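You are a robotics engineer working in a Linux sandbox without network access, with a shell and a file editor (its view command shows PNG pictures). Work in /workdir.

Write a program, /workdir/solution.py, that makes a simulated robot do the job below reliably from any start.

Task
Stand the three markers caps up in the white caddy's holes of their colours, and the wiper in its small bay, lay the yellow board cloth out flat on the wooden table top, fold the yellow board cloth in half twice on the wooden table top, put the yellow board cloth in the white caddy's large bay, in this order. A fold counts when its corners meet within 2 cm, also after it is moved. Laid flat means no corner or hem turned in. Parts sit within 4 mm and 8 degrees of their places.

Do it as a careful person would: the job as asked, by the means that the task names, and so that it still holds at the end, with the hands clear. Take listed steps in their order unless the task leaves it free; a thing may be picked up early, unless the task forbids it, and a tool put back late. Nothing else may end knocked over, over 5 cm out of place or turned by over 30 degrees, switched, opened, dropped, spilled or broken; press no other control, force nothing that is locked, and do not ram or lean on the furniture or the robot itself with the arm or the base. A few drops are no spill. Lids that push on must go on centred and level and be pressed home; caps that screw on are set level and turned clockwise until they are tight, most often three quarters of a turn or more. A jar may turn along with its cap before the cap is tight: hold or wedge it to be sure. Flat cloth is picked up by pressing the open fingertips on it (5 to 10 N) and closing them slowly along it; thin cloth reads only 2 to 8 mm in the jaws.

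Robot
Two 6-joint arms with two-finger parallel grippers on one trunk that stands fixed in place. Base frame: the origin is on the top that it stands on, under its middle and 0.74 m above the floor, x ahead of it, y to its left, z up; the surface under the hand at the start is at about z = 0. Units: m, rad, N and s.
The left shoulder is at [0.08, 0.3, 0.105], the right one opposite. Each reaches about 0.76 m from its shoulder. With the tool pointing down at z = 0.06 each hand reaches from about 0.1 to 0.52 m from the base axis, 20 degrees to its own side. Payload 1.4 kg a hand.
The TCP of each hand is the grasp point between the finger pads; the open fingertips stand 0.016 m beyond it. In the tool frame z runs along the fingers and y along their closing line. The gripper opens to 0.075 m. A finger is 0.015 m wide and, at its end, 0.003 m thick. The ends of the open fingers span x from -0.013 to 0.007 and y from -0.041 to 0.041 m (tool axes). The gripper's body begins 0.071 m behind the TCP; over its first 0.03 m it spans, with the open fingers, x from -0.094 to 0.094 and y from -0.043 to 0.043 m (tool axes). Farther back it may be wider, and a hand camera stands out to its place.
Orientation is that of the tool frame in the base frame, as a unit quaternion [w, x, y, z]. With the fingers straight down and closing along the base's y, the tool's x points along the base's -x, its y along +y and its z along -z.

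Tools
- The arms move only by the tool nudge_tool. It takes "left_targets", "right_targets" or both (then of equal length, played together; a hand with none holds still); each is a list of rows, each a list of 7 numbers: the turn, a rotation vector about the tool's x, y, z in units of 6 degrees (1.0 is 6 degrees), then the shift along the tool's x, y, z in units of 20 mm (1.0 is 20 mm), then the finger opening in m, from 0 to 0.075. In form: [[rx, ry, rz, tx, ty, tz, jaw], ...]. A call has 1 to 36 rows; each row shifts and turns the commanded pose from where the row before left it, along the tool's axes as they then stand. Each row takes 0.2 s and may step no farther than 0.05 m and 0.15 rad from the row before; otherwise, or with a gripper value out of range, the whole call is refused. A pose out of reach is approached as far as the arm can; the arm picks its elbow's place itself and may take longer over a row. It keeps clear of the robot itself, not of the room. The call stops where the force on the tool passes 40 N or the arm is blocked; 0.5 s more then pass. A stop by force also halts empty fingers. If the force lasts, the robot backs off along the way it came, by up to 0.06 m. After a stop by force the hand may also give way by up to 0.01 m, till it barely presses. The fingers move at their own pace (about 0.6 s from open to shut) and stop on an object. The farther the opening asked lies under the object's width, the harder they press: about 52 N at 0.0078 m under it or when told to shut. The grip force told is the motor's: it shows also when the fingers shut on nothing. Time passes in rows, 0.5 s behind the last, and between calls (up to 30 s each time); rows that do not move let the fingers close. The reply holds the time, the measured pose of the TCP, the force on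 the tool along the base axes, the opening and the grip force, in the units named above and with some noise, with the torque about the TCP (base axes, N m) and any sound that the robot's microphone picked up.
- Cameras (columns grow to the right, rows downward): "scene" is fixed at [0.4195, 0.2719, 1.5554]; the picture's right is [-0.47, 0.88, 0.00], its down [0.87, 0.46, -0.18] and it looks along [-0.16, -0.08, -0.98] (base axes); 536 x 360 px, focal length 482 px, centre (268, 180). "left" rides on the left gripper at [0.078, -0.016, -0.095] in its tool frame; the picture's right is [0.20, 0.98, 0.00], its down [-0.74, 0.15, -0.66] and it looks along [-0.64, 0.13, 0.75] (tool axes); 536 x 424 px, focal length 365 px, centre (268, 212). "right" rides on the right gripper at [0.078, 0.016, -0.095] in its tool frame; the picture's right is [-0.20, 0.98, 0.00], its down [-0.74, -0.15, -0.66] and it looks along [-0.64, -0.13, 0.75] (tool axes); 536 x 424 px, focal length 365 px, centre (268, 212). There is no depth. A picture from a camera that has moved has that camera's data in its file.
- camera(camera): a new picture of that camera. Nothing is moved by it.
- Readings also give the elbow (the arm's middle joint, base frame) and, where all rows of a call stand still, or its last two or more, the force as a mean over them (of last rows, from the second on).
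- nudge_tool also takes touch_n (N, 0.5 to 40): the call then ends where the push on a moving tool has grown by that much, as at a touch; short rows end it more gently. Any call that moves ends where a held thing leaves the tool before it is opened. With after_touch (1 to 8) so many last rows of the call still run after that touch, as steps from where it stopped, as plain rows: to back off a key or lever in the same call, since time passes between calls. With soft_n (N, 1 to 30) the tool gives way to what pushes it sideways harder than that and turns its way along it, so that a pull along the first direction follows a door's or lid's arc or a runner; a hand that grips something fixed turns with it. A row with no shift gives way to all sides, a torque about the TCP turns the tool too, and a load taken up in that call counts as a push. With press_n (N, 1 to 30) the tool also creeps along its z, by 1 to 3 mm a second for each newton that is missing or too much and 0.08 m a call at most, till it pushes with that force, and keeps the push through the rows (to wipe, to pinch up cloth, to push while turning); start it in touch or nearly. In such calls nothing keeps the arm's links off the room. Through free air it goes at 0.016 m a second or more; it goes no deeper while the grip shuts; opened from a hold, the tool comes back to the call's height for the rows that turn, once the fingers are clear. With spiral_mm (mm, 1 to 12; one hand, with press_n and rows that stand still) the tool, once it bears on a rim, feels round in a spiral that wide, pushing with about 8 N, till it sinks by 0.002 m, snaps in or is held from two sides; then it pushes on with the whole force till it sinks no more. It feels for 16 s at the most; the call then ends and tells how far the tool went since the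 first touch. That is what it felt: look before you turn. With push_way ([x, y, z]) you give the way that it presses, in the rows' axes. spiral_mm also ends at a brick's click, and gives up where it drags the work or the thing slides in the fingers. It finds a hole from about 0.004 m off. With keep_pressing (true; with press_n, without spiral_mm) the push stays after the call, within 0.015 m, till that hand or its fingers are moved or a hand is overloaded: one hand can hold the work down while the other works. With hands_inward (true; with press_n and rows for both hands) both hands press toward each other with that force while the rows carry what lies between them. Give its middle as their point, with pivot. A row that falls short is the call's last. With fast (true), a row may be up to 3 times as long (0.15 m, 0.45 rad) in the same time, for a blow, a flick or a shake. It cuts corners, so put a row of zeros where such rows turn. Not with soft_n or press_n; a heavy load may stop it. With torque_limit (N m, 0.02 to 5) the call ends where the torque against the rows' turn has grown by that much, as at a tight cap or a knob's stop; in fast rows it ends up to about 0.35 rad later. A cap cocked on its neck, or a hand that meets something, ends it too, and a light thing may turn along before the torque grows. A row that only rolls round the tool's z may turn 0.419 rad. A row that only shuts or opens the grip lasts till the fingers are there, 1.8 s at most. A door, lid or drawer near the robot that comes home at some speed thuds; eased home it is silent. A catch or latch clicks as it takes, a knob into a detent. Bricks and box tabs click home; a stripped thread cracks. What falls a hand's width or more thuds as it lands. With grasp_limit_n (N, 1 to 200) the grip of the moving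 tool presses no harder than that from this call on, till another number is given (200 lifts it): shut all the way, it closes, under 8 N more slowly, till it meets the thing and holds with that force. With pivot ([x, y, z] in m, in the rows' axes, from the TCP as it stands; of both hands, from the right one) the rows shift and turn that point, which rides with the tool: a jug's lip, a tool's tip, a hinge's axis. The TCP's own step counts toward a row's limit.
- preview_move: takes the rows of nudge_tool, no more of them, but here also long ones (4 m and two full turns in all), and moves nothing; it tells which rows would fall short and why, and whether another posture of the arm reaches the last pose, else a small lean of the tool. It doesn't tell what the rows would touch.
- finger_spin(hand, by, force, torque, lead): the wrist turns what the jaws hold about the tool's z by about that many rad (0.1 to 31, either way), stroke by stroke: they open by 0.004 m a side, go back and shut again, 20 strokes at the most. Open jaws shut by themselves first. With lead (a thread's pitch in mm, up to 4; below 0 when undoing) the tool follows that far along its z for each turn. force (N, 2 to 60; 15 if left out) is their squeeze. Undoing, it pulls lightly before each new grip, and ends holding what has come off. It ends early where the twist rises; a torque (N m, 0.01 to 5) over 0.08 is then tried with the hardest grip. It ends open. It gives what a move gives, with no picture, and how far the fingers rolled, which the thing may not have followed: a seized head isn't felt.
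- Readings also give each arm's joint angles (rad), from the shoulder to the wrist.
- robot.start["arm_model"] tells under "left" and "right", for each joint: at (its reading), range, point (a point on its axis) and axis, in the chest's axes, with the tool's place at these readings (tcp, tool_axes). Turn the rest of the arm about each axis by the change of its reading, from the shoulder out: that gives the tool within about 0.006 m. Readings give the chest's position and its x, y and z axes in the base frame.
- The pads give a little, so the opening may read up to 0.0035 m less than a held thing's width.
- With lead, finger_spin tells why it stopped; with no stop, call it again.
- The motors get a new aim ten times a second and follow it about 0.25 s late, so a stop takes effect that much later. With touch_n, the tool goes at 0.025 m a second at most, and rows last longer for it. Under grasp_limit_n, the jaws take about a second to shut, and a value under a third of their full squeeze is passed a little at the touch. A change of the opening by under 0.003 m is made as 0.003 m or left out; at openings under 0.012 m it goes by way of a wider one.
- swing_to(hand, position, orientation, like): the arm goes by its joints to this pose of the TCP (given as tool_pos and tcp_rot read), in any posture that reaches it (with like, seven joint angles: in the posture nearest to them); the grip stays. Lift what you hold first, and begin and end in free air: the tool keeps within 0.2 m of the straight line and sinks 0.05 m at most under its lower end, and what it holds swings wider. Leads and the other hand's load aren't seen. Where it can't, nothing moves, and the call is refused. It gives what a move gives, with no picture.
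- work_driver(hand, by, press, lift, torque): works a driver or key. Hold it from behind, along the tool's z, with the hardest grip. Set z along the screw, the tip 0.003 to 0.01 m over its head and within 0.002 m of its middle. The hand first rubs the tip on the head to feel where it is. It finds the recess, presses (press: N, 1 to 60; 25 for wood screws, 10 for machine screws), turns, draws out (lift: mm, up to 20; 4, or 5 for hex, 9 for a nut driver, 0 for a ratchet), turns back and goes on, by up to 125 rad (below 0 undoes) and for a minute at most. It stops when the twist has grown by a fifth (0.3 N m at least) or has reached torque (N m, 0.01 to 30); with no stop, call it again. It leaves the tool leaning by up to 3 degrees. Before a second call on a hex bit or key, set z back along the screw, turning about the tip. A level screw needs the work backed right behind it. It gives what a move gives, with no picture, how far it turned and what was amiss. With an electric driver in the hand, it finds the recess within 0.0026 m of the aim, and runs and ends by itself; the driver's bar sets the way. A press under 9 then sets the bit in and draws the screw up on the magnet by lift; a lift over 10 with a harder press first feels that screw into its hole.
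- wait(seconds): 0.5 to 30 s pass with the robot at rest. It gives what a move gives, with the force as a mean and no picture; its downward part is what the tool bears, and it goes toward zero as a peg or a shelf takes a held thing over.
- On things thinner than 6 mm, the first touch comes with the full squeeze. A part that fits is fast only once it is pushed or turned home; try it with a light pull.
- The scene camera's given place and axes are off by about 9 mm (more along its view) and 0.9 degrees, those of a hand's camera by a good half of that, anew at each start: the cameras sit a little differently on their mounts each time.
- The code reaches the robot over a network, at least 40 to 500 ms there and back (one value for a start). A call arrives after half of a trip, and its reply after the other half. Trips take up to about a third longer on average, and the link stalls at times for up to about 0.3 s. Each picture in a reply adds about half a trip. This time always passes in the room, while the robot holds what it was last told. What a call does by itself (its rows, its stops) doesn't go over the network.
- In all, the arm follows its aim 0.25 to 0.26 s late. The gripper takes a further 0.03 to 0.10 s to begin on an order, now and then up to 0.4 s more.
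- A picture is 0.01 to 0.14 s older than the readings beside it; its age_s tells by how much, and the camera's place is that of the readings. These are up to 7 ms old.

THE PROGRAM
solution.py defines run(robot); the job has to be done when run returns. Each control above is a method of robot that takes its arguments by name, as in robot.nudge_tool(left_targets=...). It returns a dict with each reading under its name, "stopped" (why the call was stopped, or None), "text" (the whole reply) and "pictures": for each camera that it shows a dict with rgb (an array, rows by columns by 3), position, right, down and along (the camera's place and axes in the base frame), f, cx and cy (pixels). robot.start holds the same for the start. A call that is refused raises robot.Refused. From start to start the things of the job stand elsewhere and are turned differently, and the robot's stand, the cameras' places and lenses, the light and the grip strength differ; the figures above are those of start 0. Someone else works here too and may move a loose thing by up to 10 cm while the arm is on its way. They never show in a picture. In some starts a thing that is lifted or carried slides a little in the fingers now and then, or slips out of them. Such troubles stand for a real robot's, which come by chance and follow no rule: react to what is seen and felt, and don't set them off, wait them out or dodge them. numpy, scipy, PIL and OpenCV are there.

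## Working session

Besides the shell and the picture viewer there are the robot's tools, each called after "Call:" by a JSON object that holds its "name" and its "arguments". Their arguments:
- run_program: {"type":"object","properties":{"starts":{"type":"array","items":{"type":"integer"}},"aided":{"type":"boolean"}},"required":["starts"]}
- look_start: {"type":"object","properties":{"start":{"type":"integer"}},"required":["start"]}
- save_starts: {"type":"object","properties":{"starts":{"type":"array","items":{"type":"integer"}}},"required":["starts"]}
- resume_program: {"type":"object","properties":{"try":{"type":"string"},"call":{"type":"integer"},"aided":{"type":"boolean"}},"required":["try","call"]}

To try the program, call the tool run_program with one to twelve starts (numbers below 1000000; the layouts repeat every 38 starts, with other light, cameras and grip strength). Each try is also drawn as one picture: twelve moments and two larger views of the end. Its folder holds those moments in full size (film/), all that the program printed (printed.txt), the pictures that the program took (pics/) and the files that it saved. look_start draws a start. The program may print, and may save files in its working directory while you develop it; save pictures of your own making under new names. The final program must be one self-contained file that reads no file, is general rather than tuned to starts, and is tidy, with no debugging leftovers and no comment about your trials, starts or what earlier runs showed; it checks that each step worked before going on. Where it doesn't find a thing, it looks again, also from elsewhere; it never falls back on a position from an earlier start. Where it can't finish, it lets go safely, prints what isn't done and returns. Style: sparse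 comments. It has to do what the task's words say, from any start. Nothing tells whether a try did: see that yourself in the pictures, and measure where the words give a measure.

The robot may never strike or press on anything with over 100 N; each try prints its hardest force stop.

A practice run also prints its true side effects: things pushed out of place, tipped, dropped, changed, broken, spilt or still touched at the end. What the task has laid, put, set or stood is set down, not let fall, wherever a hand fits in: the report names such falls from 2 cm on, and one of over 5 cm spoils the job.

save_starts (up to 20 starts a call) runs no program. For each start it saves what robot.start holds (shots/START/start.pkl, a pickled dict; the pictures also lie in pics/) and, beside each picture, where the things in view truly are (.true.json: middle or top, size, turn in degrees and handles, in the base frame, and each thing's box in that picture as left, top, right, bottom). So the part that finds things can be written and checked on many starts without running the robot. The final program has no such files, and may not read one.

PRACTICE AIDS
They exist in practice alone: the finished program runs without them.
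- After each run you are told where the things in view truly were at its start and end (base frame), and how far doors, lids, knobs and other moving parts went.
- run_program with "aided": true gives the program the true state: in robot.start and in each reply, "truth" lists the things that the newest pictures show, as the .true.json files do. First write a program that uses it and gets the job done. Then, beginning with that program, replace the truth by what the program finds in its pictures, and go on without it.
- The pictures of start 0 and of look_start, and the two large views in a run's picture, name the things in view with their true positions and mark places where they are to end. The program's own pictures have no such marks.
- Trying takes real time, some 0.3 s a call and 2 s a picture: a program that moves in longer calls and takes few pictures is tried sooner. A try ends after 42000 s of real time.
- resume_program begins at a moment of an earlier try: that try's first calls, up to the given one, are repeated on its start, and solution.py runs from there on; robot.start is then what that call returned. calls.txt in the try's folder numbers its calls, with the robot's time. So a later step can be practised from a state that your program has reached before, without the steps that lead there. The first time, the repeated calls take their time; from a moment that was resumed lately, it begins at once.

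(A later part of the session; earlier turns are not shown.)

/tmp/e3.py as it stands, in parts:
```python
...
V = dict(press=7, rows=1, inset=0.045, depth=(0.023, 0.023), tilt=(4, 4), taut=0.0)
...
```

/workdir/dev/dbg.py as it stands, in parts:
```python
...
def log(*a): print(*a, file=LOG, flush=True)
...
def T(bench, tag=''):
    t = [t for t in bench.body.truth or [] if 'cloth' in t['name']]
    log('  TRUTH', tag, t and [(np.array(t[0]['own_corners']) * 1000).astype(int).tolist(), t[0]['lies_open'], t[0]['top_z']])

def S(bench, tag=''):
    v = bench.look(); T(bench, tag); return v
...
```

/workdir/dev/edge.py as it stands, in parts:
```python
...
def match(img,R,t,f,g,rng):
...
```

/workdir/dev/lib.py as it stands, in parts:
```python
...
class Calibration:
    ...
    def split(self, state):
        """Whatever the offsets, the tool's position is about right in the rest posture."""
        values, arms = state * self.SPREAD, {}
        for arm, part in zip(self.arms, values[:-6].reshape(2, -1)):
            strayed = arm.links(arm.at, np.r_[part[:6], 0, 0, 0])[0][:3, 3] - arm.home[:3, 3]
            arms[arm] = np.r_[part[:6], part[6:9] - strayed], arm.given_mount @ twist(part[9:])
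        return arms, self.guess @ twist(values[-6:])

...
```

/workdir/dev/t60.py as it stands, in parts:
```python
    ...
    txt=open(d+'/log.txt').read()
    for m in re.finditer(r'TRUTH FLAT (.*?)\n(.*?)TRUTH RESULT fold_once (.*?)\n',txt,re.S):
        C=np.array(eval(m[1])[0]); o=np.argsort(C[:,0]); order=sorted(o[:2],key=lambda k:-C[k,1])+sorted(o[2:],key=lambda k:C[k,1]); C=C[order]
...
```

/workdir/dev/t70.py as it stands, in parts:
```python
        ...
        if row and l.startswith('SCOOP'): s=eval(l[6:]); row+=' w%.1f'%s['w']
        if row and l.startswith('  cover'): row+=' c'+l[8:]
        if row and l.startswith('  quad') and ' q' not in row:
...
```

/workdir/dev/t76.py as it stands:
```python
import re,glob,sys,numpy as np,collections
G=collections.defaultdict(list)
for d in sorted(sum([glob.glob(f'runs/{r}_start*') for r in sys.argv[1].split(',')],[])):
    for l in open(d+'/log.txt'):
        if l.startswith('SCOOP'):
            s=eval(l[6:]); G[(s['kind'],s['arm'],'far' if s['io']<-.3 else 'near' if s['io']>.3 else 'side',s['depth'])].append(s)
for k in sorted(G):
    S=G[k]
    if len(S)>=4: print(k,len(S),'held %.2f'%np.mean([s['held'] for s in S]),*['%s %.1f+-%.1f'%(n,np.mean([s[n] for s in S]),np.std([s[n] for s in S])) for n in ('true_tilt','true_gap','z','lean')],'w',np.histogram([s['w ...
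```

```bash
cd /workdir; python3 dev/t69.py 084; echo; sed -i "s/if row and l.startswith('  cover'): row+=' c'+l\[8:\]/if row and l.startswith('  SHOVEL'): row+=l[8:]/" dev/t70.py; python3 dev/t70.py 084 depth
```

```text
084s118/1 0.97 len[291 292 290 287] d 5 b 9 sk1 | true [288 296 289 285] z[11  3  1  2] top11 -> L[ -8 -10   1] R[-3  0  2] len2[297 142 296 151]
084s118/2 0.98 len[291 290 290 292] d 5 b 4 sk0 | true [290 295 288 291] z[5 1 2 7] top 7 -> L[ 32 -10  -8] R[ -6 -11   8] len2[298 145 290 154]
084s119/1 0.98 len[288 293 286 290] d 6 b 9 sk1 | true [286 291 291 286] z[12  1  1  6] top12 -> L[-14  -6   1] R[-1  2  2] len2[297 151 298 144]
084s119/2 0.99 len[289 289 293 287] d 8 b 7 sk1 | true [292 294 285 289] z[ 2 13  4  8] top13 -> L[-8  7 -2] R[-21  58  -2] len2[299 141 294 146]
084s119/3 0.98 len[294 289 285 293] d 6 b 5 sk2 | true [297 290 290 294] z[4 4 3 1] top11 -> L[-22 -49   2] R[1 8 0] len2[296 148 294 143]
084s119/4 0.97 len[291 292 281 294] d 7 b10 sk2 | true [294 294 276 290] z[1 6 1 1] top10 -> L[-12   4   9] R[1 4 9] len2[298 149 295 143]
084s120/1 0.98 len[292 296 290 295] d 6 b 5 sk0 | true [295 295 291 293] z[1 1 4 4] top 9 -> L[ -3 -17   4] R[3 8 4] len2[301 147 293 143]
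084s120/2 0.97 len[287 288 286 295] d 6 b 9 sk1 | true [290 291 287 294] z[1 4 1 1] top10 -> L[-5  2  6] R[-3  3  2] len2[298 146 300 144]
084s120/3 0.97 len[286 290 286 297] d 5 b 4 sk2 | true [292 294 289 293] z[1 7 1 2] top 9 -> L[-19   4  15] R[ 7 17  1] len2[299 133 299 145]
084s120/4 0.98 len[293 292 287 291] d 5 b 7 sk1 | true [295 294 287 293] z[3 1 1 1] top10 -> L[-5  4  7] R[-4 10 17] len2[299 156 301 144]
084s121/1 0.99 len[294 288 287 293] d 8 b 4 sk1 | true [295 294 293 295] z[1 1 1 1] top 6 -> L[-215  -56   72] R[-21  50   4] len2[200 110 238 166]
084s121/2 0.99 len[293 291 288 295] d 4 b 5 sk0 | true [295 297 294 289] z[8 1 2 6] top 8 -> L[-40 -42  -2] R[-2  3  1] len2[298 145 298 143]
084s121/3 0.98 len[290 285 287 298] d 4 b 3 sk1 | true [293 295 288 290] z[ 1 10  7 14] top14 -> L[-7  4  4] R[-1 33 -4] len2[302 137 303 145]
084s121/4 0.98 len[286 288 292 290] d 7 b 7 sk1 | true [290 292 296 292] z[5 4 1 1] top13 -> L[-2  2  5] R[ 1  6 11] len2[297 155 302 146]
084s122/1 0.98 len[299 288 283 292] d 5 b 7 sk2 | true [296 294 290 294] z[2 1 1 1] top 8 -> L[-2 -3  2] R[-4 -3  1] len2[299 143 298 141]
084s122/2 0.99 len[293 288 287 291] d 8 b 9 sk1 | true [292 297 290 293] z[1 1 1 1] top 7 -> L[-1  1  1] R[-1 18  2] len2[294 142 291 146]
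084s122/3 0.97 len[293 289 288 293] d 4 b 6 sk0 | true [291 295 291 293] z[1 9 2 4] top10 -> L[-12   7   0] R[28 22 -3] len2[294 155 275 142]
084s122/4 0.98 len[295 289 287 294] d 5 b 4 sk1 | true [293 296 292 294] z[1 1 3 2] top 6 -> L[ 1 -4  4] R[-4 -3  2] len2[299 142 302 147]
084s123/1 0.98 len[292 281 289 296] d 8 b 9 sk3 | true [292 286 290 294] z[ 1 17  6  1] top17 -> L[-7 -5 13] R[-9 -3  2] len2[306 148 296 149]
084s123/2 0.99 len[295 286 292 294] d 6 b 4 sk2 | true [296 288 294 295] z[1 3 1 2] top 9 -> L[-5 -2  8] R[-5 -1  1] len2[299 143 300 144]
084s123/3 0.99 len[294 288 289 295] d 6 b 9 sk2 | true [293 292 288 295] z[2 1 6 1] top10 -> L[14 -1 -1] R[15  2  6] len2[303 146 294 141]
084s123/4 0.98 len[292 293 292 291] d 3 b 3 sk0 | true [295 292 293 293] z[2 1 6 2] top 8 -> L[-5  4  5] R[-1  6  6] len2[298 152 303 146]
084s123/5 0.98 len[292 287 292 292] d 9 b 3 sk2 | true [293 296 291 294] z[3 1 2 1] top 6 -> L[-9  0  2] R[-6  1  5] len2[303 142 297 147]
084s124/1 0.99 len[296 289 296 291] d 5 b 4 sk1 | true [295 295 293 296] z[1 1 1 1] top 7 -> L[-1 -2  5] R[-1 -1  2] len2[298 145 299 148]
084s124/2 0.99 len[295 290 294 292] d 7 b 4 sk0 | true [294 297 294 291] z[2 2 1 7] top 8 -> L[0 0 2] R[ 0  6 14] len2[296 152 298 144]
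084s124/3 0.98 len[290 288 293 291] d 6 b 6 sk1 | true [294 292 289 295] z[6 6 1 1] top10 -> L[-41   6   9] R[ 7 34 30] len2[294 154 277 129]
084s125/1 0.99 len[294 288 291 297] d 4 b 4 sk1 | true [292 296 294 293] z[1 1 2 7] top 9 -> L[ 0 -1  5] R[-2  2  2] len2[296 141 294 149]
084s125/2 1.00 len[293 288 290 295] d 5 b10 sk1 | true [294 298 287 290] z[3 1 1 1] top11 -> L[-14  14   3] R[10 17  9] len2[297 144 298 133]
084s125/3 0.98 len[291 289 291 296] d 6 b 6 sk1 | true [289 294 292 290] z[11  1  5  4] top11 -> L[-11   4   8] R[1 7 1] len2[294 145 300 144]
084s125/4 0.97 len[288 282 288 291] d 9 b 9 sk1 | true [288 288 293 296] z[ 5 10  1  2] top10 -> L[ 0 -6  6] R[-11  -3   0] len2[298 140 290 147]
084s125/5 0.98 len[292 291 292 294] d 3 b 5 sk0 | true [294 295 288 294] z[1 8 1 5] top 8 -> L[-5 -5 18] R[ 1 -1  7] len2[304 145 297 145]
084s126/1 0.98 len[286 285 291 299] d 8 b 5 sk3 | true [294 292 294 294] z[10  6  1  1] top10 -> L[-6  3  1] R[0 4 2] len2[298 144 296 146]
084s127/1 0.99 len[292 290 289 290] d 7 b10 sk0 | true [293 292 288 297] z[1 5 1 1] top10 -> L[ 28 -22   0] R[ -5 -16   0] len2[298 142 289 154]
084s127/2 0.98 len[291 291 288 283] d 9 b 4 sk1 | true [293 294 286 294] z[1 4 1 1] top11 -> L[ 1 -3 10] R[-6 -2  1] len2[301 144 298 150]
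084s127/3 0.98 len[289 288 288 294] d 9 b 7 sk1 | true [294 290 290 294] z[6 1 2 1] top 8 -> L[1 3 2] R[ 0  4 15] len2[298 147 299 144]
084s128/1 0.98 len[293 285 288 296] d 9 b13 sk2 | true [294 290 291 293] z[2 1 1 7] top 8 -> L[-3  2  1] R[-2  2 11] len2[301 148 299 146]
084s128/2 0.97 len[291 284 287 296] d 7 b 6 sk2 | true [291 289 294 294] z[3 1 1 4] top 8 -> L[-8  7 -1] R[ 1 11 11] len2[298 147 300 146]
084s128/3 0.99 len[292 287 285 292] d 6 b 3 sk1 | true [294 294 291 292] z[1 1 3 7] top 7 -> L[ -2 -12   5] R[-2  4  3] len2[299 143 294 145]
084s129/1 0.98 len[283 299 288 297] d10 b 4 sk1 | true [284 296 291 293] z[1 1 1 1] top14 -> L[-53  -3   4] R[-38   5   5] len2[299 128 294 130]
084s129/2 0.97 len[287 288 289 290] d 6 b 8 sk0 | true [291 289 289 296] z[4 1 1 1] top 8 -> L[ 8 -3  2] R[-1  0 10] len2[291 151 293 142]
084s129/3 0.98 len[293 291 293 294] d 5 b 4 sk1 | true [296 295 291 293] z[1 7 1 1] top10 -> L[-8 -9 17] R[-9 -3 -1] len2[301 145 300 148]
084s129/4 0.99 len[287 289 289 289] d 9 b 7 sk0 | true [290 292 290 294] z[4 5 1 1] top10 -> L[-5  7  0] R[8 7 1] len2[298 138 301 142]

084s119  401 20 L -14  -6  1 R  -1   2  2 shovel the left hand cannot re -> NR  -1   2  2 NL  -3 291  1 FL  11 297  0 max 297 xy 297 q0.51 [296 153 296 148] d6
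084s119  422 20 L -14  -6  1 R  -1   2  2 shovel the left hand cannot re -> NR  -1   2  2 NL  -3 291  1 FL  11 297  0 max 297 xy 297 q0.50 [298 152 294 146] d5
084s119  917 20 L -12   4  9 R   1   4  9 w2.5 -> NR   0   2  6 NL   9   1  7 FL  18  11 10 max  23 xy  21 q0.27 [137 165 138 155] d16
084s120  681 20 L  -5   2  6 R  -3   3  2 w2.5 -> NR  -3   2  2 NL   0   2  6 FL  -2  13 23 max  26 xy  13 q0.25 [145 163 128 170] d18
084s121 1015 20 L  -2   2  5 R   1   6 11 w2.5 -> NR   2   3  3 NL  11   2  3 FL  12   6 13 max  18 xy  13 q0.27 [138 165 145 158] d9
084s122  438 24 L  -2  -3  2 R  -4  -3  1 w2.3 -> NR  -4  -3  0 NL   4   4  4 FL   8   6  5 max  15 xy  15 q0.26 [144 153 142 156] d7
084s122 1559 24 L   1  -4  4 R  -4  -3  2 w3.0 -> NR  -3  -3  1 NL   8   7  0 FL   9   7  5 max  16 xy  15 q0.26 [141 154 144 150] d15
084s123  428 24 L  -7  -5 13 R  -9  -3  2 w2.2 -> NR  -9  -3  2 NL  -3  -5  2 FL   1  -1 16 max  17 xy  10 q0.26 [153 154 147 154] d7
084s123  649 24 L  -5  -2  8 R  -5  -1  1 w2.6 -> NR  -4  -1  1 NL   7   4  0 FL  13   6  8 max  19 xy  18 q0.26 [139 163 141 157] d12
084s123  860 24 L  14  -1 -1 R  15   2  6 w2.2 -> NR  16   0  3 NL  28   3  6 FL  11   6 15 max  28 xy  28 q0.25 [140 159 142 153] d19
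084s123 1304 24 L  -5   4  5 R  -1   6  6 w3.0 -> NR  -1   4  2 NL   8   3  3 FL  15  16  7 max  23 xy  21 q0.26 [141 158 146 156] d11
084s123 1566 24 L  -9   0  2 R  -6   1  5 w3.0 -> NR  -5   1  2 NL  -1   0  4 FL   7   5  9 max  14 xy  12 q0.26 [142 146 144 155] d13
084s124  253 20 L  -1  -2  5 R  -1  -1  2 w2.9 -> NR   0   0  2 NL  39  19  0 FL  53  34  0 max  63 xy  62 q0.28 [125 192 114 161] d30
084s124  650 20 L   0   0  2 R   0   6 14 w2.6 -> NR   2   1  1 NL  14  -1  3 FL  14   1  4 max  14 xy  14 q0.25 [130 154 143 159] d14
084s125  281 24 L   0  -1  5 R  -2   2  2 w3.3 -> NR  -1   1  2 NL   7  -1  3 FL  16  11  2 max  19 xy  19 q0.26 [127 149 143 155] d17
084s125  925 24 L -11   4  8 R   1   7  1 w2.7 -> NR   1   7  1 NL  -5   1 11 FL   5  15 17 max  23 xy  17 q0.25 [145 153 139 155] d7
084s125 1098 24 L   0  -6  6 R -11  -3  0 shovel the cloth has moved -> NR -11  -3  0 NL -20 290  6 FL -20 296  0 max 299 xy 299 q0.49 [302 141 295 148] d6
084s125 1119 24 L   0  -6  6 R -11  -3  0 w2.4 -> NR -10  -5  0 NL   0  -7  7 FL   0  -8 10 max  14 xy  11 q0.24 [142 147 146 155] d8
084s126  402 20 L  -6   3  1 R   0   4  2 w2.6 -> NR   0   4  2 NL  50  35 11 FL  58  69 -2 max  90 xy  90 q0.28 [126 188 108 164] d39
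084s127  562 20 L   1  -3 10 R  -6  -2  1 w2.4 -> NR  -6  -3  1 NL -12 -11  1 FL -15  -6 22 max  27 xy  16 q0.25 [155 141 149 155] d7
084s127 1170 20 L   1   3  2 R   0   4 15 w2.4 -> NR   2   1  1 NL  14  -4  4 FL  12   2  6 max  15 xy  14 q0.26 [130 159 146 156] d17
084s128  891 24 L  -3   2  1 R  -2   2 11 w2.5 -> NR   1   1  6 NL   3  -2  9 FL   6   2  8 max  10 xy   6 q0.26 [148 149 150 155] d5
084s129  664 24 L   8  -3  2 R  -1   0 10 w2.3 -> NR   0  -1  5 NL   9   3 15 FL  -3   9 23 max  24 xy  13 q0.26 [144 158 146 154] d7
```

```bash
cd /workdir; python3 dev/t76.py 084; python3 dev/t78.py 084; python3 dev/t78.py 080 | grep -v "^  "
```

```text
('fold_once', 'l', 'near', 16) 42 held 0.93 true_tilt 2.7+-0.2 true_gap 9.6+-1.0 z 3.6+-0.8 lean 16.6+-0.5 w [ 3  7  1 13 14  4  0]
('fold_once', 'r', 'near', 16) 42 held 0.93 true_tilt 2.8+-0.2 true_gap 9.6+-0.7 z 2.2+-1.1 lean 16.3+-0.5 w [ 3  5  1 16 14  2  1]
('spread', 'l', 'far', 16) 113 held 0.89 true_tilt 2.7+-0.2 true_gap 9.2+-1.1 z 0.4+-0.7 lean 16.5+-0.5 w [12 12  2 38 36 13  0]
('spread', 'l', 'far', 18) 12 held 0.67 true_tilt 2.6+-0.2 true_gap 9.0+-0.7 z 0.2+-0.6 lean 16.6+-0.5 w [4 0 1 0 5 2 0]
('spread', 'l', 'far', 20) 4 held 1.00 true_tilt 2.6+-0.3 true_gap 9.4+-0.6 z 0.6+-0.6 lean 16.5+-0.5 w [0 0 0 1 1 2 0]
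('spread', 'l', 'near', 16) 47 held 0.85 true_tilt 2.7+-0.2 true_gap 9.5+-1.4 z 3.6+-2.4 lean 16.7+-0.5 w [ 7  0  2  7 14 14  3]
('spread', 'l', 'near', 18) 7 held 0.86 true_tilt 2.7+-0.1 true_gap 10.1+-0.6 z 3.1+-0.6 lean 16.4+-0.5 w [1 1 0 2 2 1 0]
('spread', 'r', 'far', 16) 113 held 0.61 true_tilt 2.6+-0.4 true_gap 9.7+-1.9 z 0.1+-1.1 lean 20.0+-5.2 w [44 13  4 17 22 13  0]
('spread', 'r', 'far', 18) 44 held 0.57 true_tilt 2.4+-0.5 true_gap 10.3+-1.8 z 0.3+-1.7 lean 19.7+-4.9 w [19  2  1 10  7  5  0]
('spread', 'r', 'far', 20) 19 held 0.74 true_tilt 2.5+-0.6 true_gap 10.1+-3.0 z 0.3+-1.4 lean 19.9+-5.4 w [5 2 0 3 4 5 0]
('spread', 'r', 'far', 22) 5 held 0.80 true_tilt 2.0+-0.7 true_gap 11.5+-2.4 z 1.0+-1.8 lean 22.6+-6.0 w [1 0 0 0 3 1 0]
('spread', 'r', 'near', 16) 38 held 0.89 true_tilt 2.8+-0.2 true_gap 9.2+-1.6 z 2.6+-3.3 lean 16.4+-0.5 w [ 4  1  2 11 14  4  2]
('spread', 'r', 'side', 16) 9 held 0.78 true_tilt 2.9+-0.2 true_gap 8.9+-0.9 z 2.7+-1.2 lean 16.4+-0.5 w [2 0 0 1 3 3 0]
('unfurl', 'l', 'far', 16) 93 held 0.89 true_tilt 2.8+-0.1 true_gap 8.5+-0.8 z 0.3+-0.7 lean 0.0+-0.0 w [10 12  4 13 42 12  0]
('unfurl', 'l', 'far', 18) 10 held 0.70 true_tilt 2.8+-0.1 true_gap 8.4+-1.0 z 0.2+-0.7 lean 0.0+-0.0 w [3 0 0 4 0 3 0]
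('unfurl', 'l', 'far', 22) 7 held 0.71 true_tilt 0.6+-1.0 true_gap 19.6+-4.4 z 3.4+-0.9 lean 0.0+-0.0 w [2 0 0 0 1 2 2]
('unfurl', 'l', 'far', 28) 63 held 0.97 true_tilt 3.5+-0.2 true_gap 8.9+-1.2 z 1.5+-1.4 lean 0.0+-0.0 w [ 2  0  1  2  8 25 25]
('unfurl', 'l', 'side', 18) 39 held 0.67 true_tilt 0.0+-0.1 true_gap 18.0+-0.9 z 5.3+-2.8 lean 0.3+-1.2 w [13  0  0  3  7 13  3]
('unfurl', 'l', 'side', 22) 13 held 0.54 true_tilt 0.1+-0.1 true_gap 21.4+-0.8 z 5.7+-2.6 lean 0.8+-1.8 w [5 1 0 0 1 4 2]
('unfurl', 'l', 'side', 28) 7 held 1.00 true_tilt 3.6+-0.1 true_gap 9.6+-0.3 z 0.5+-1.6 lean 0.0+-0.0 w [0 0 0 0 2 3 2]
weak far l 45 [19  7  2 17]
    first 41:1 42:26 43:21 44:22 45:1 47:23 47:1 49:13 49:29 49:30 52:2
    again 41:12>12 44:1>11 44:13>27 44:27>29 44:22>28 44:1>1 45:24>26 45:14>3 45:1>1 45:1>7 45:21>20 45:13>5 45:3>1 45:29>29 45:24>1 45:6>26 46:1>12 46:3>1 46:1>1 46:26>29 46:26>29 47:4>1 47:26>1 47:22>21 47:29>13 47:19>7 47:29>29 48:3>1 48:5>3 48:30>29 48:21>1 49:2>1 51:1>4 55:18>14
weak far r 42 [21  9  5  7]
    first 42:7 42:7 43:1 43:14 44:22 44:12 44:26 44:1 46:3 46:8 46:3
    again 17:1>1 35:1>1 40:13>23 41:2>1 41:13>1 41:13>10 41:1>1 42:1>1 42:1>1 42:1>2 42:1>2 43:1>1 43:1>17 43:22>22 43:1>10 43:7>4 43:4>1 43:26>28 44:1>1 44:17>1 44:28>1 44:26>27 44:1>26 45:23>1 45:7>13 46:20>11 46:12>17 46:9>17 47:17>19 49:2>6 52:1>9
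weak near l 20 [8 3 1 8]
    20:30>24 27:29>30 31:23>24 32:29>27 40:2>1 43:1>2 44:27>28 45:13>13 47:28>26 49:2>1 49:1>1 49:17>23 49:4>9 49:27>28 50:1>1 51:12>5 51:13>18 51:3>1 53:8>10 58:26>2
weak near r 11 [5 4 1 1]
    21:1>1 35:3>4 39:1>2 42:15>9 43:7>7 44:1>1 49:1>1 52:14>13 53:26>15 56:13>8 60:32>26
strong far l 42 [34  8  0  0]
strong far r 46 [32 12  0  2]
strong near l 11 [9 1 1 0]
strong near r 19 [12  7  0  0]
weak far l 58 [12  2  7 37]
weak far r 64 [13  9 21 21]
weak near l 9 [4 1 3 1]
weak near r 10 [9 0 1 0]
strong far l 64 [51 12  0  1]
strong far r 58 [44 12  2  0]
strong near l 10 [9 1 0 0]
strong near r 9 [7 2 0 0]
```

```bash
cd /workdir; for s in 119 121 122 123 125 127 124 128; do echo "--- $s"; awk '/^== (stow|slide)/{p=1} /^== (spread|unfurl)/{p=0} p' runs/084_start$s/log.txt | grep -E "^== |room|quad|RESULT|!!|SHOVEL|SPREAD" | sed 's/ dents.*//; s/  TRUTH RESULT//' | cut -c1-130 | awk '/^== /{printf "\n%s %s", $2,$4; next} {printf " |%s", $0}' | sed 's/  */ /g' | cut -c1-330; echo; done
```

```text
--- 119

stow 958 | SHOVEL w4.3 | stow [[[428, 596, 9], [428, 594, 6], [448, 598, 11], [440, 594, 8]], 0.28, 0.026] | quad 0.29 [[298, 750], [285, 604], [456, 600], [457, 736]] [146, 171, 136, 160] | room -5.0 2 | room -3.2 1 | room 81.6 1
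slide 982 | slide [[[420, 596, 9], [421, 595, 6], [441, 598, 11], [432, 594, 8]], 0.28, 0.026] | quad 0.28 [[289, 749], [273, 613], [447, 597], [442, 737]] [138, 175, 140, 153] | room 5.0 2 | room 5.7 1 | room 89.5 1
slide 993 | slide [[[420, 597, 9], [420, 595, 6], [440, 598, 11], [431, 594, 8]], 0.28, 0.026] | quad 0.29 [[288, 752], [276, 604], [447, 597], [442, 737]] [148, 172, 140, 155] | room 5.3 2 | room 5.7 1 | room 89.5 1
slide 1004 | slide [[[420, 597, 9], [420, 595, 6], [440, 598, 11], [431, 594, 8]], 0.28, 0.026] | quad 0.29 [[287, 752], [273, 612], [447, 598], [442, 737]] [141, 175, 139, 155] | room 4.9 2 | room 5.5 1 | room 89.1 1

--- 121

stow 1046 | SHOVEL w4.0 | stow [[[426, 594, 6], [435, 594, 20], [436, 592, 8], [426, 594, 9]], 0.26, 0.023] | quad 0.28 [[291, 753], [278, 601], [443, 594], [447, 744]] [153, 165, 150, 156] | room 6.5 2 | room 9.0 1 | room 87.2 1
slide 1070 | slide [[[425, 593, 6], [434, 593, 20], [436, 591, 8], [425, 593, 8]], 0.28, 0.023] | quad 0.28 [[289, 746], [279, 598], [444, 592], [449, 741]] [148, 165, 149, 159] | room 6.3 2 | room 8.1 1 | room 89.3 1
slide 1081 | slide [[[424, 593, 6], [434, 593, 20], [435, 591, 8], [425, 593, 8]], 0.28, 0.023] | quad 0.27 [[287, 746], [275, 598], [440, 592], [441, 741]] [149, 165, 149, 154] | room 11.8 2 | room 11.9 1 | room 91.5 1
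slide 1092 | slide [[[424, 594, 6], [433, 594, 20], [434, 592, 8], [424, 593, 9]], 0.27, 0.023] | quad 0.28 [[287, 748], [276, 598], [441, 594], [443, 743]] [150, 165, 149, 156] | room 10.4 2 | room 11.3 1 | room 90.0 1

--- 122

stow 467 | SHOVEL w3.4 | !! measure an arm was stopped on its way: the arm fell short
set_down 492 | quad 0.27 [[292, 746], [283, 591], [446, 593], [449, 742]] [155, 163, 149, 157] | room -2.4 2 | room -1.1 1 | room 79.6 1
slide 509 | slide [[[423, 592, 8], [431, 596, 11], [434, 600, 11], [426, 595, 7]], 0.27, 0.031] | quad 0.25 [[278, 737], [278, 593], [435, 590], [431, 735]] [144, 157, 145, 153] | room 10.9 2 | room 9.6 1 | room 88.5 1
slide 520 | slide [[[422, 591, 8], [430, 595, 11], [434, 600, 11], [426, 595, 7]], 0.27, 0.031] | quad 0.26 [[277, 739], [280, 591], [435, 591], [431, 739]] [148, 155, 148, 154] | room 10.9 2 | room 9.7 1 | room 87.0 1
slide 531 | slide [[[421, 591, 8], [428, 595, 11], [432, 599, 11], [424, 594, 7]], 0.27, 0.031] | quad 0.26 [[275, 737], [274, 591], [437, 592], [430, 740]] [146, 163, 148, 155] | room 8.9 2 | room 7.9 1 | room 86.9 1
stow 1586 | SHOVEL w3.4 | !! measure an arm was stopped on its way: the arm fell short
set_down 1611 | !! put_away time
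set_down 1613

--- 123

stow 455 | SHOVEL w3.3 | stow [[[439, 606, 6], [432, 604, 7], [438, 602, 8], [441, 606, 22]], 0.26, 0.032] | quad 0.28 [[290, 755], [292, 608], [450, 608], [448, 759]] [147, 158, 151, 158] | room -3.4 2 | room 1.4 1 | room 76.7 1
slide 479 | slide [[[433, 598, 6], [425, 596, 7], [431, 593, 8], [434, 597, 22]], 0.26, 0.032] | quad 0.27 [[281, 745], [286, 593], [442, 599], [437, 750]] [152, 157, 151, 156] | room 8.6 2 | room 9.2 1 | room 87.7 1
slide 490 | slide [[[433, 598, 6], [425, 596, 7], [431, 593, 8], [434, 598, 22]], 0.26, 0.032] | quad 0.27 [[282, 745], [284, 593], [441, 599], [437, 750]] [151, 157, 151, 155] | room 8.6 2 | room 10.5 1 | room 88.0 1
slide 501 | slide [[[432, 598, 6], [425, 596, 7], [431, 593, 8], [433, 598, 22]], 0.26, 0.032] | quad 0.27 [[282, 745], [284, 597], [441, 599], [437, 750]] [148, 157, 151, 155] | room 8.6 2 | room 10.6 1 | room 87.8 1
stow 676 | SHOVEL w4.4 | stow [[[438, 596, 13], [427, 591, 6], [422, 590, 7], [434, 592, 6]], 0.27, 0.029] | quad 0.28 [[291, 755], [282, 602], [443, 596], [447, 738]] [153, 162, 143, 157] | room 4.6 2 | room 8.3 1 | room 87.3 1
slide 700 | slide [[[435, 596, 13], [424, 590, 6], [420, 590, 7], [432, 592, 6]], 0.28, 0.029] | quad 0.27 [[286, 748], [275, 602], [440, 596], [440, 737]] [147, 166, 141, 154] | room 10.3 2 | room 11.4 1 | room 90.9 1
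slide 711 | slide [[[435, 596, 13], [424, 590, 6], [420, 590, 7], [432, 592, 6]], 0.28, 0.029] | quad 0.27 [[287, 748], [277, 600], [441, 596], [440, 737]] [149, 164, 142, 154] | room 8.7 2 | room 11.1 1 | room 90.0 1
slide 722 | slide [[[435, 596, 13], [424, 590, 6], [420, 590, 7], [431, 592, 6]], 0.28, 0.029] | quad 0.27 [[285, 749], [275, 598], [441, 595], [442, 737]] [152, 166, 142, 157] | room 9.7 2 | room 11.1 1 | room 90.9 1
stow 1595 | SHOVEL w3.7 | stow [[[433, 605, 9], [437, 605, 7], [447, 609, 14], [437, 603, 11]], 0.27, 0.026] | quad 0.28 [[288, 755], [291, 603], [446, 606], [445, 755]] [152, 155, 149, 157] | room 0.6 2 | room 5.9 1 | room 78.8 1
slide 1619 | slide [[[429, 598, 9], [433, 599, 7], [442, 603, 14], [433, 597, 11]], 0.27, 0.026] | quad 0.27 [[280, 739], [287, 590], [441, 599], [434, 749]] [149, 154, 150, 154] | room 9.8 2 | room 10.9 1 | room 90.1 1
slide 1630 | slide [[[429, 598, 9], [433, 599, 7], [442, 603, 14], [433, 597, 11]], 0.27, 0.026] | quad 0.27 [[280, 738], [287, 587], [441, 599], [432, 749]] [151, 155, 150, 153] | room 10.0 2 | room 10.7 1 | room 90.3 1
slide 1641 | slide [[[429, 598, 9], [433, 598, 7], [442, 603, 14], [433, 597, 11]], 0.27, 0.026] | quad 0.27 [[278, 740], [287, 587], [438, 600], [435, 749]] [153, 152, 149, 157] | room 9.7 2 | room 13.8 1 | SPREAD stow l 1652 est 13.7 true 14.8 in 137 | SPREAD stow l 1654 est 14.0 true 14.8 in 137

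--- 125

stow 310 | SHOVEL w4.2 | stow [[[422, 572, 29], [401, 573, 13], [400, 575, 14], [408, 573, 28]], 0.27, 0.05] | quad 0.28 [[346, 770], [276, 651], [429, 579], [488, 716]] [138, 169, 150, 151] | room -38.2 2 | room 67.0 1
slide 334 | slide [[[406, 573, 12], [384, 573, 7], [383, 576, 8], [393, 573, 19]], 0.27, 0.031] | quad 0.27 [[324, 768], [266, 644], [401, 576], [467, 706]] [137, 151, 146, 156] | room -14.2 2 | room 88.7 1
slide 345 | slide [[[405, 574, 12], [383, 573, 7], [382, 576, 8], [392, 573, 19]], 0.27, 0.029] | quad 0.27 [[319, 768], [265, 642], [398, 574], [459, 701]] [137, 149, 141, 154] | room -8.0 2 | room 2.0 1 | room 89.7 1
slide 356 | slide [[[404, 573, 11], [382, 573, 7], [381, 575, 8], [391, 573, 18]], 0.27, 0.029] | quad 0.27 [[318, 768], [267, 638], [397, 572], [456, 700]] [140, 146, 141, 154] | room -9.6 2 | room 90.0 1
stow 1146 | !! shovel the cloth has moved
set_down 1151 | quad 0.24 [[336, 97], [344, -43], [490, -33], [490, 112]] [140, 147, 145, 155] | SPREAD fold_again r 1166 est 10.0 true 14.5 in 136
stow 1166 | SHOVEL w3.9 | stow [[[431, 601, 11], [433, 602, 14], [432, 609, 6], [421, 605, 6]], 0.26, 0.033] | quad 0.26 [[299, 756], [283, 618], [431, 604], [450, 757]] [139, 149, 154, 151] | room -3.9 2 | room 19.0 1 | SPREAD stow l 1194 est 9.8 true 14.7 in 128 | SPREAD stow l 1196 est 10.4 true 14.7 in 128 | stow [[[431, 601

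--- 127

stow 1197 | SHOVEL w4.3 | stow [[[441, 592, 8], [439, 595, 11], [429, 599, 6], [430, 598, 8]], 0.27, 0.023] | quad 0.28 [[286, 747], [281, 605], [441, 595], [444, 750]] [142, 161, 155, 158] | room 4.5 2 | room 8.9 1 | room 85.9 1
slide 1221 | slide [[[439, 591, 8], [436, 593, 11], [426, 597, 6], [427, 596, 8]], 0.27, 0.023] | quad 0.28 [[285, 743], [277, 601], [439, 592], [439, 745]] [143, 163, 153, 154] | room 8.6 2 | room 10.6 1 | room 89.8 1
slide 1232 | slide [[[438, 591, 8], [435, 593, 11], [425, 597, 6], [427, 596, 8]], 0.27, 0.023] | quad 0.28 [[283, 743], [274, 600], [437, 592], [438, 746]] [143, 163, 154, 155] | room 8.5 2 | room 12.8 1 | SPREAD stow l 1245 est 9.6 true 14.5 in 133 | SPREAD stow l 1247 est 9.0 true 14.5 in 133

--- 124

stow 677 | SHOVEL w4.6 | stow [[[428, 597, 6], [439, 593, 9], [441, 592, 7], [429, 597, 8]], 0.27, 0.025] | quad 0.28 [[288, 747], [283, 607], [439, 596], [445, 749]] [140, 157, 153, 157] | room 6.9 2 | room 12.8 1 | SPREAD stow l 703 est 7.9 true 14.0 in 131 | SPREAD stow l 705 est 7.8 true 14.0 in 131 | stow [[[428, 597, 6], [

--- 128

stow 920 | SHOVEL w4.7 | stow [[[433, 594, 13], [435, 597, 14], [432, 598, 6], [431, 596, 11]], 0.26, 0.026] | quad 0.26 [[299, 754], [288, 605], [438, 598], [456, 745]] [149, 151, 149, 157] | room 0.5 2 | room 15.6 1 | SPREAD stow l 946 est 7.6 true 8.6 in 130 | SPREAD stow l 948 est 10.7 true 8.6 in 130 | stow [[[433, 594, 13]
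```

```bash
cd /workdir; cat > dev/t79.py <<'E'
# fold 2 (shovel): drag during the sweep, hold position, landing
import re,glob,sys,numpy as np
for d in sorted(sum([glob.glob(f'runs/{r}_start*') for r in sys.argv[1].split(',')],[])):
    row=None; f=lambda v:'%4d%4d%3d'%tuple(v)
    for l in open(d+'/log.txt'):
        if l.startswith('VARIANT'): V=eval('dict(%s)'%l[8:-10])
        if l.startswith('== '):
            if row and 'shut' in row: print(row)
            row=None
            if l.startswith('== fold_once'):
                C=np.array(last[0]); o=np.argsort(C[:,0]); order=sorted(o[:2],key=lambda k:-C[k,1])+sorted(o[2:],key=lambda k:C[k,1])
            if l.startswith('== fold_again'): B=np.array(last[0])[order]; row='%s %4s d%s FL%s FR%s'%(d[-3:],l.split()[3],V.get('depth'),f(B[3]),f(B[2])); n=0
        m=re.match(r'\s*TRUTH ([\w ]+?) (\[.*)',l)
        if m and eval(m[2]):
            last=eval(m[2]); C=np.array(last[0])
            if row and m[1]=='shut': S=C[order]; row+=' drag%s hold%4d%4d'%(f(S[3]-B[3]),*(tips-S[3])[:2])
            if row and m[1]=='measured' and '->' not in row: S=C[order]; row+=' -> NL%s FL%s FRmoved%s'%(f(S[0]-S[2]),f(S[3]-S[2]),f(S[2]-B[2]))
            if row and m[1]=='sight' and n==2: row+=' land%4d%4d est%4d%4d'%(*(tips-C[order][2])[:2],*(est-C[order][2])[:2])
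        m=re.match(r'\s*SHUT \w+ (\d+) (\[.*\]) w(.*)',l)
        if m and row: tips=np.array(eval(m[2])); row+=' shut%s w%s'%(m[1],m[3])
        m=re.match(r'\s*SIGHT l (\d+) tips (\[.*?\]) corner (\[.*?\])',l)
        if m and row: tips=np.array(eval(m[2])); est=np.array(eval(m[3])); n+=1
E
python3 dev/t79.py 084; cat dev/pics.py; sed -n '/^== fold_again call 253/,/RESULT/p' runs/084_start124/log.txt | cut -c1-170
```

```text
119  917 d20 FL 468 280  1 FR 479 -10  1 shut926 w2.5 drag  10  -7  0 hold -79 -21 land -65  18 est   6  -4 -> NL   9   1  7 FL  18  11 10 FRmoved  -1 -16  0
120  681 d20 FL 484 264  1 FR 473 -33  1 shut690 w2.5 drag   4  -5  0 hold -75 -17 land -72  26 est  -4  -3 -> NL   0   2  6 FL  -2  13 23 FRmoved   0  -8  0
121 1015 d20 FL 473 251  1 FR 456 -46  3 shut1024 w2.5 drag   2  -4  0 hold -73 -18 land -62  28 est   6  -1 -> NL  11   2  3 FL  12   6 13 FRmoved   1  -8 -2
122  438 d24 FL 475 277  1 FR 481 -19  1 shut447 w2.3 drag   8  -6  0 hold -79 -28 land -73  20 est  -4  -6 -> NL   4   4  4 FL   8   6  5 FRmoved   1  -5  1
122 1559 d24 FL 462 280  2 FR 482 -17  1 shut1568 w3.0 drag  18  -8 -1 hold -79 -31 land -74  19 est  -6  -6 -> NL   8   7  0 FL   9   7  5 FRmoved  -1  -7  0
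123  428 d24 FL 477 260  1 FR 492 -35  3 shut437 w2.6 drag   2  -5  2 hold -69 -31 land -73  16 est  -2  -6 -> NL  -3  -5  2 FL   1  -1 16 FRmoved   0  -7 -2
123  649 d24 FL 485 268  1 FR 473 -28  1 shut658 w2.6 drag  13 -10  1 hold -86 -21 land -72  29 est  -3  -3 -> NL   7   4  0 FL  13   6  8 FRmoved  -1  -4  0
123  860 d24 FL 485 262  2 FR 467 -33  2 shut869 w2.2 drag   5  -7  2 hold -67 -22 land -55  27 est  15  -3 -> NL  28   3  6 FL  11   6 15 FRmoved   2  -8  0
123 1304 d24 FL 488 273  3 FR 475 -24  6 shut1313 w3.0 drag   8  -8  1 hold -78 -19 land -64  35 est   1  -3 -> NL   8   3  3 FL  15  16  7 FRmoved   0  -9 -2
123 1566 d24 FL 475 270  1 FR 474 -25  2 shut1575 w3.0 drag   9  -7  1 hold -76 -24 land -71  23 est  -3  -2 -> NL  -1   0  4 FL   7   5  9 FRmoved   0  -8  0
124  253 d20 FL 472 270  1 FR 457 -26  1 shut262 w2.9 drag  51 -24 -6 hold-119  -1 land -69  40 est   3   4 -> NL  39  19  0 FL  53  34  0 FRmoved -17 -22  0
124  650 d20 FL 466 260  2 FR 481 -37  1 shut659 w2.6 drag   2  -4  2 hold -69 -25 land -64  22 est   8   1 -> NL  14  -1  3 FL  14   1  4 FRmoved  -1  -3  0
125  281 d24 FL 471 283  4 FR 477 -15  1 shut290 w3.3 drag  17  -9  1 hold -83 -26 land -74  36 est  -5   0 -> NL   7  -1  3 FL  16  11  2 FRmoved -11 -26  0
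125  925 d24 FL 473 276  3 FR 472 -22  2 shut934 w2.7 drag   8  -7  1 hold -78 -20 land -74  36 est  -5  -2 -> NL  -5   1 11 FL   5  15 17 FRmoved   1 -11 -1
125 1119 d24 FL 471 274  1 FR 491 -22  1 shut1128 w2.4 drag   7  -7  6 hold -72 -33 land -76  14 est  -5  -5 -> NL   0  -7  7 FL   0  -8 10 FRmoved   0   0  0
126  402 d20 FL 465 270  1 FR 465 -28  1 shut411 w2.6 drag  54 -29 -3 hold-127  -1 land -70  27 est  -2   5 -> NL  50  35 11 FL  58  69 -2 FRmoved -16 -19  0
127  562 d20 FL 478 278  1 FR 494 -18  1 shut571 w2.4 drag   5  -5  5 hold -62 -27 land -71  13 est  -3  -6 -> NL -12 -11  1 FL -15  -6 22 FRmoved   0  -1  0
127 1170 d20 FL 479 265  3 FR 477 -30  1 shut1179 w2.4 drag   4  -6  3 hold -72 -21 land -57  19 est  11  -1 -> NL  14  -4  4 FL  12   2  6 FRmoved  -2   1  0
128  891 d24 FL 490 253  3 FR 472 -40  1 shut900 w2.5 drag   5  -6  2 hold -74 -21 land -68  29 est   0  -4 -> NL   3  -2  9 FL   6   2  8 FRmoved  -1  -7  0
129  664 d24 FL 472 272  1 FR 475 -22  1 shut673 w2.3 drag   5  -7  1 hold -64 -26 land -64  21 est   4  -4 -> NL   9   3 15 FL  -3   9 23 FRmoved   0  -2  0
import sys; sys.path.insert(0,'dev'); from show import *
ims=[]
for a in sys.argv[2:]:
    r,ns=a.split(':'); import glob; run=sorted(glob.glob(f'runs/{r}*'))[0][5:]; Vs=load(run)
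    for n in map(int,ns.split(',')): ims.append(draw(Vs[n],float(sys.argv[1])))
tile(ims,width=1620)
== fold_again call 253 01:03:52
254 t500.4 r21 [ 258.4 -282.9  136.5] w74.8 g0 f2 roll-0.4   
  HOW 2 corner 0.02
255 t505.3 l20 [355.3 271.1  50.1] w36.0 g0 f1 roll0.6   
256 camera left
  sight [353, 274, 0] [0, -1, 0]
  sight [322, 249, 0] [2, 0, 0]
257 t509.5 l12 [306.2 287.3  49.5] w36.0 g0 f2 roll-53.0   
258 t511.2 l4 [305.5 285.1  25.5] w36.0 g0 f2 roll-53.2   
259 t512.5 l2 [307.1 285.   25.3] w36.0 g0 f4 roll-53.5 {'press_n': 2, 'push_way': [-8.192283009522851e-17, 0.9271838515568408, 0.374606600863122]}  
260 t518.3 l24 [401.3 257.4  25.7] w36.0 g0 f1 roll-53.1 {'press_n': 2, 'push_way': [-8.192283009522851e-17, 0.9271838515568408, 0.374606600863122]}  
261 t520.1 l4 [407.3 260.2  13.6] w2.9 g17 f-0 roll-52.9   
262 camera left
  SHUT fold_again 262 [404, 245, 7] w2.9
  TRUTH shut [[[523, 246, -5], [441, -35, 1], [440, -35, 3], [522, 245, 6]], 0.49, 0.021]
263 t521.9 l1 [407.3 260.3  13.6] w2.9 g16 f0 roll-52.9   
264 t524.9 l10 [407.9 216.4  55.8] w2.9 g16 f1 roll-0.3   
  SHOVEL w2.9
265 camera left
  PEEK fold_again shovelled [('l', 265, [405, 216, 40])]
  TRUTH shovelled [[[524, 245, 10], [441, -35, 1], [440, -36, 3], [516, 242, 23]], 0.44, 0.074]
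266 t527.9 l7 [395.3  72.3  62.3] w2.9 g16 f0 roll-0.2   
267 camera left
  sight [432, -26, 0] [0, -4, 0]
  SIGHT l 267 tips [392, 72, 46] corner [440, -30, 0] moved [-15, -4, 0]
  TRUTH sight [[[513, 63, 10], [441, -36, 1], [440, -36, 3], [481, 46, 1]], 0.34, 0.08]
268 t530.4 l5 [371.2  -0.9  28.6] w2.9 g16 f1 roll0.1   
269 camera left
  sight [416, -30, 0] [0, -7, 0]
  SIGHT l 269 tips [368, -1, 13] corner [440, -37, 0] moved [0, -7, 0]
  TRUTH sight [[[489, -10, 1], [437, -41, 1], [436, -40, 4], [473, -25, 1]], 0.28, 0.046]
270 t532.2 l1 [373.2 -15.4  26.6] w2.9 g16 f-0 roll0.3   
271 t533.3 l1 [373.3 -16.7  26.8] w12.8 g0 f-0 roll0.1   
272 t534.4 l1 [373.5 -29.6  23.7] w39.7 g0 f-1 roll0.2   
273 t536.0 l3 [372.9 -40.4  66.6] w39.7 g0 f-2 roll-2.6   
274 t538.8 l9 [351.1  30.8 127.4] w74.8 g0 f1 roll-0.2   
275 camera left
276 t541.0 l3 [278.7  16.5 125.8] w74.8 g0 f1 roll-0.1   
277 camera left
  TRUTH measured [[[493, -14, 1], [440, -48, 1], [440, -48, 3], [479, -29, 1]], 0.3, 0.021]
  share 0.28
  TRUTH RESULT fold_again [[[493, -14, 1], [440, -48, 1], [440, -48, 3], [479, -29, 1]], 0.3, 0.021]
```

```bash
cd /workdir; python3 dev/pics.py 0.75 084_start124:256,262,265,659 084_start126:411 084_start122:1568 084_start125:290 084_start123:437; ls -la view/a.png
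```

```text
-rw-r--r-- 1 agent agent 1226505 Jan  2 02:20 view/a.png
```

View /workdir/view/a.png

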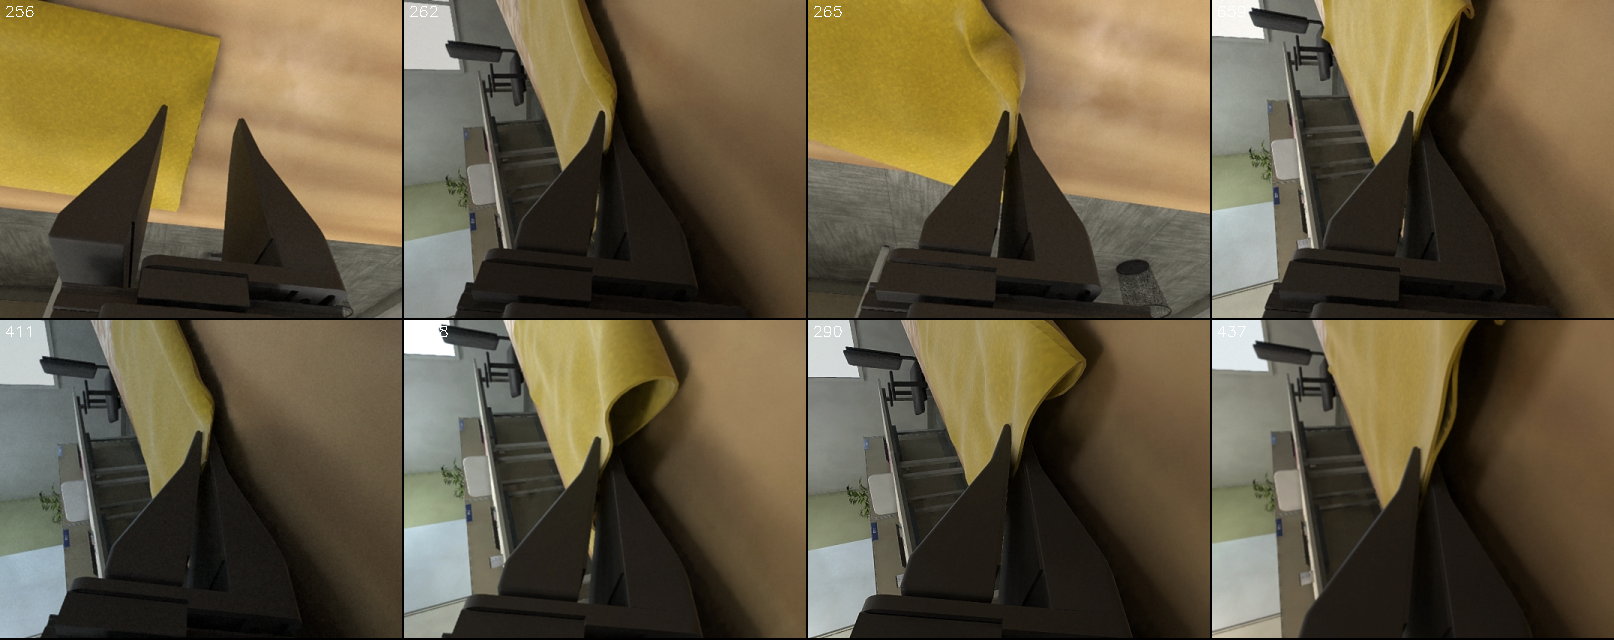

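```bash
cd /workdir; cat > dev/t80.py <<'E'
# fold 1: scoops, widths at landing, corner offsets at landing and after the stroke
import re,glob,sys,numpy as np
for d in sorted(sum([glob.glob(f'runs/{r}_start*') for r in sys.argv[1].split(',')],[])):
    row=None; f=lambda v:'%4d%4d%3d'%tuple(v); hist=[]
    for l in open(d+'/log.txt'):
        if l.startswith('SCOOP'):
            s=eval(l[6:])
            if row: sc[s['arm']].append(s)
            elif s['held']: hist.append(s)
        if l.startswith('== '):
            if row and 'res' in R:
                for a,(i,j) in zip('lr',((0,3),(1,2))):
                    e=R['res'][i]-R['res'][j]; bad=np.linalg.norm(e)>15.5
                    if bad or len(sys.argv)>2:
                        print(row,a,'*' if bad else ' ','k%d z%2d'%(order[i]%2,R['flat'][i,2]),'tries',len(sc[a]),'d%d gap%4.1f w%.1f'%(sc[a][-1]['depth'],sc[a][-1]['true_gap'],sc[a][-1]['w']),'wl',W.get(a),
                          'over',f(R['s'][0][i]-T[a][0]),'landed',f(R['s'][-1][i]-T[a][-1]) if len(R['s'])>2 else '','tips',f(T[a][-1]-R['s'][-1][j]),'res',f(e))
            row=None
            if l.startswith('== fold_once'): row='%s %4s'%(d[-3:],l.split()[3]); sc=dict(l=[],r=[]); R=dict(s=[]); W={}; T=dict(l=[],r=[])
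        if not row: continue
        m=re.match(r'\s*TRUTH ([\w ]+?) (\[.*)',l)
        if m and eval(m[2]):
            C=np.array(eval(m[2])[0])
            if m[1]=='FLAT': o=np.argsort(C[:,0]); order=sorted(o[:2],key=lambda k:-C[k,1])+sorted(o[2:],key=lambda k:C[k,1]); R['flat']=C[order]
            if m[1]=='sight': R['s'].append(C[order])
            if m[1]=='measured' and R['s']: R.setdefault('res',C[order])
        m=re.match(r'\s*SIGHT (\w) (\d+) tips (\[.*?\]) corner (\[.*?\])',l)
        if m: T[m[1]].append(np.array(eval(m[3])))
        if len(R['s'])<4:
            for a,w in re.findall(r' ([lr])\d+ \[.*?\] w([\d.]+)',l): W[a]=w
E
python3 dev/t80.py 084; echo; python3 dev/t80.py 080; python3 dev/t80.py 084 all | grep -v "\*" | head -50; python3 dev/t80.py 080 all | wc -l; python3 dev/t80.py 084 all | wc -l
```

```text
0
0Traceback (most recent call last):
  File "/workdir/dev/t80.py", line 24, in <module>
    if m[1]=='sight': R['s'].append(C[order])
                                      ^^^^^
NameError: name 'order' is not defined
Traceback (most recent call last):
  File "/workdir/dev/t80.py", line 24, in <module>
    if m[1]=='sight': R['s'].append(C[order])
                                      ^^^^^
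NameError: name 'order' is not defined
Traceback (most recent call last):
  File "/workdir/dev/t80.py", line 24, in <module>
    if m[1]=='sight': R['s'].append(C[order])
                                      ^^^^^
NameError: name 'order' is not defined
Traceback (most recent call last):
  File "/workdir/dev/t80.py", line 24, in <module>
    if m[1]=='sight': R['s'].append(C[order])
                                      ^^^^^
NameError: name 'order' is not defined
Traceback (most recent call last):
  File "/workdir/dev/t80.py", line 24, in <module>
    if m[1]=='sight': R['s'].append(C[order])
                                      ^^^^^
NameError: name 'order' is not defined
```

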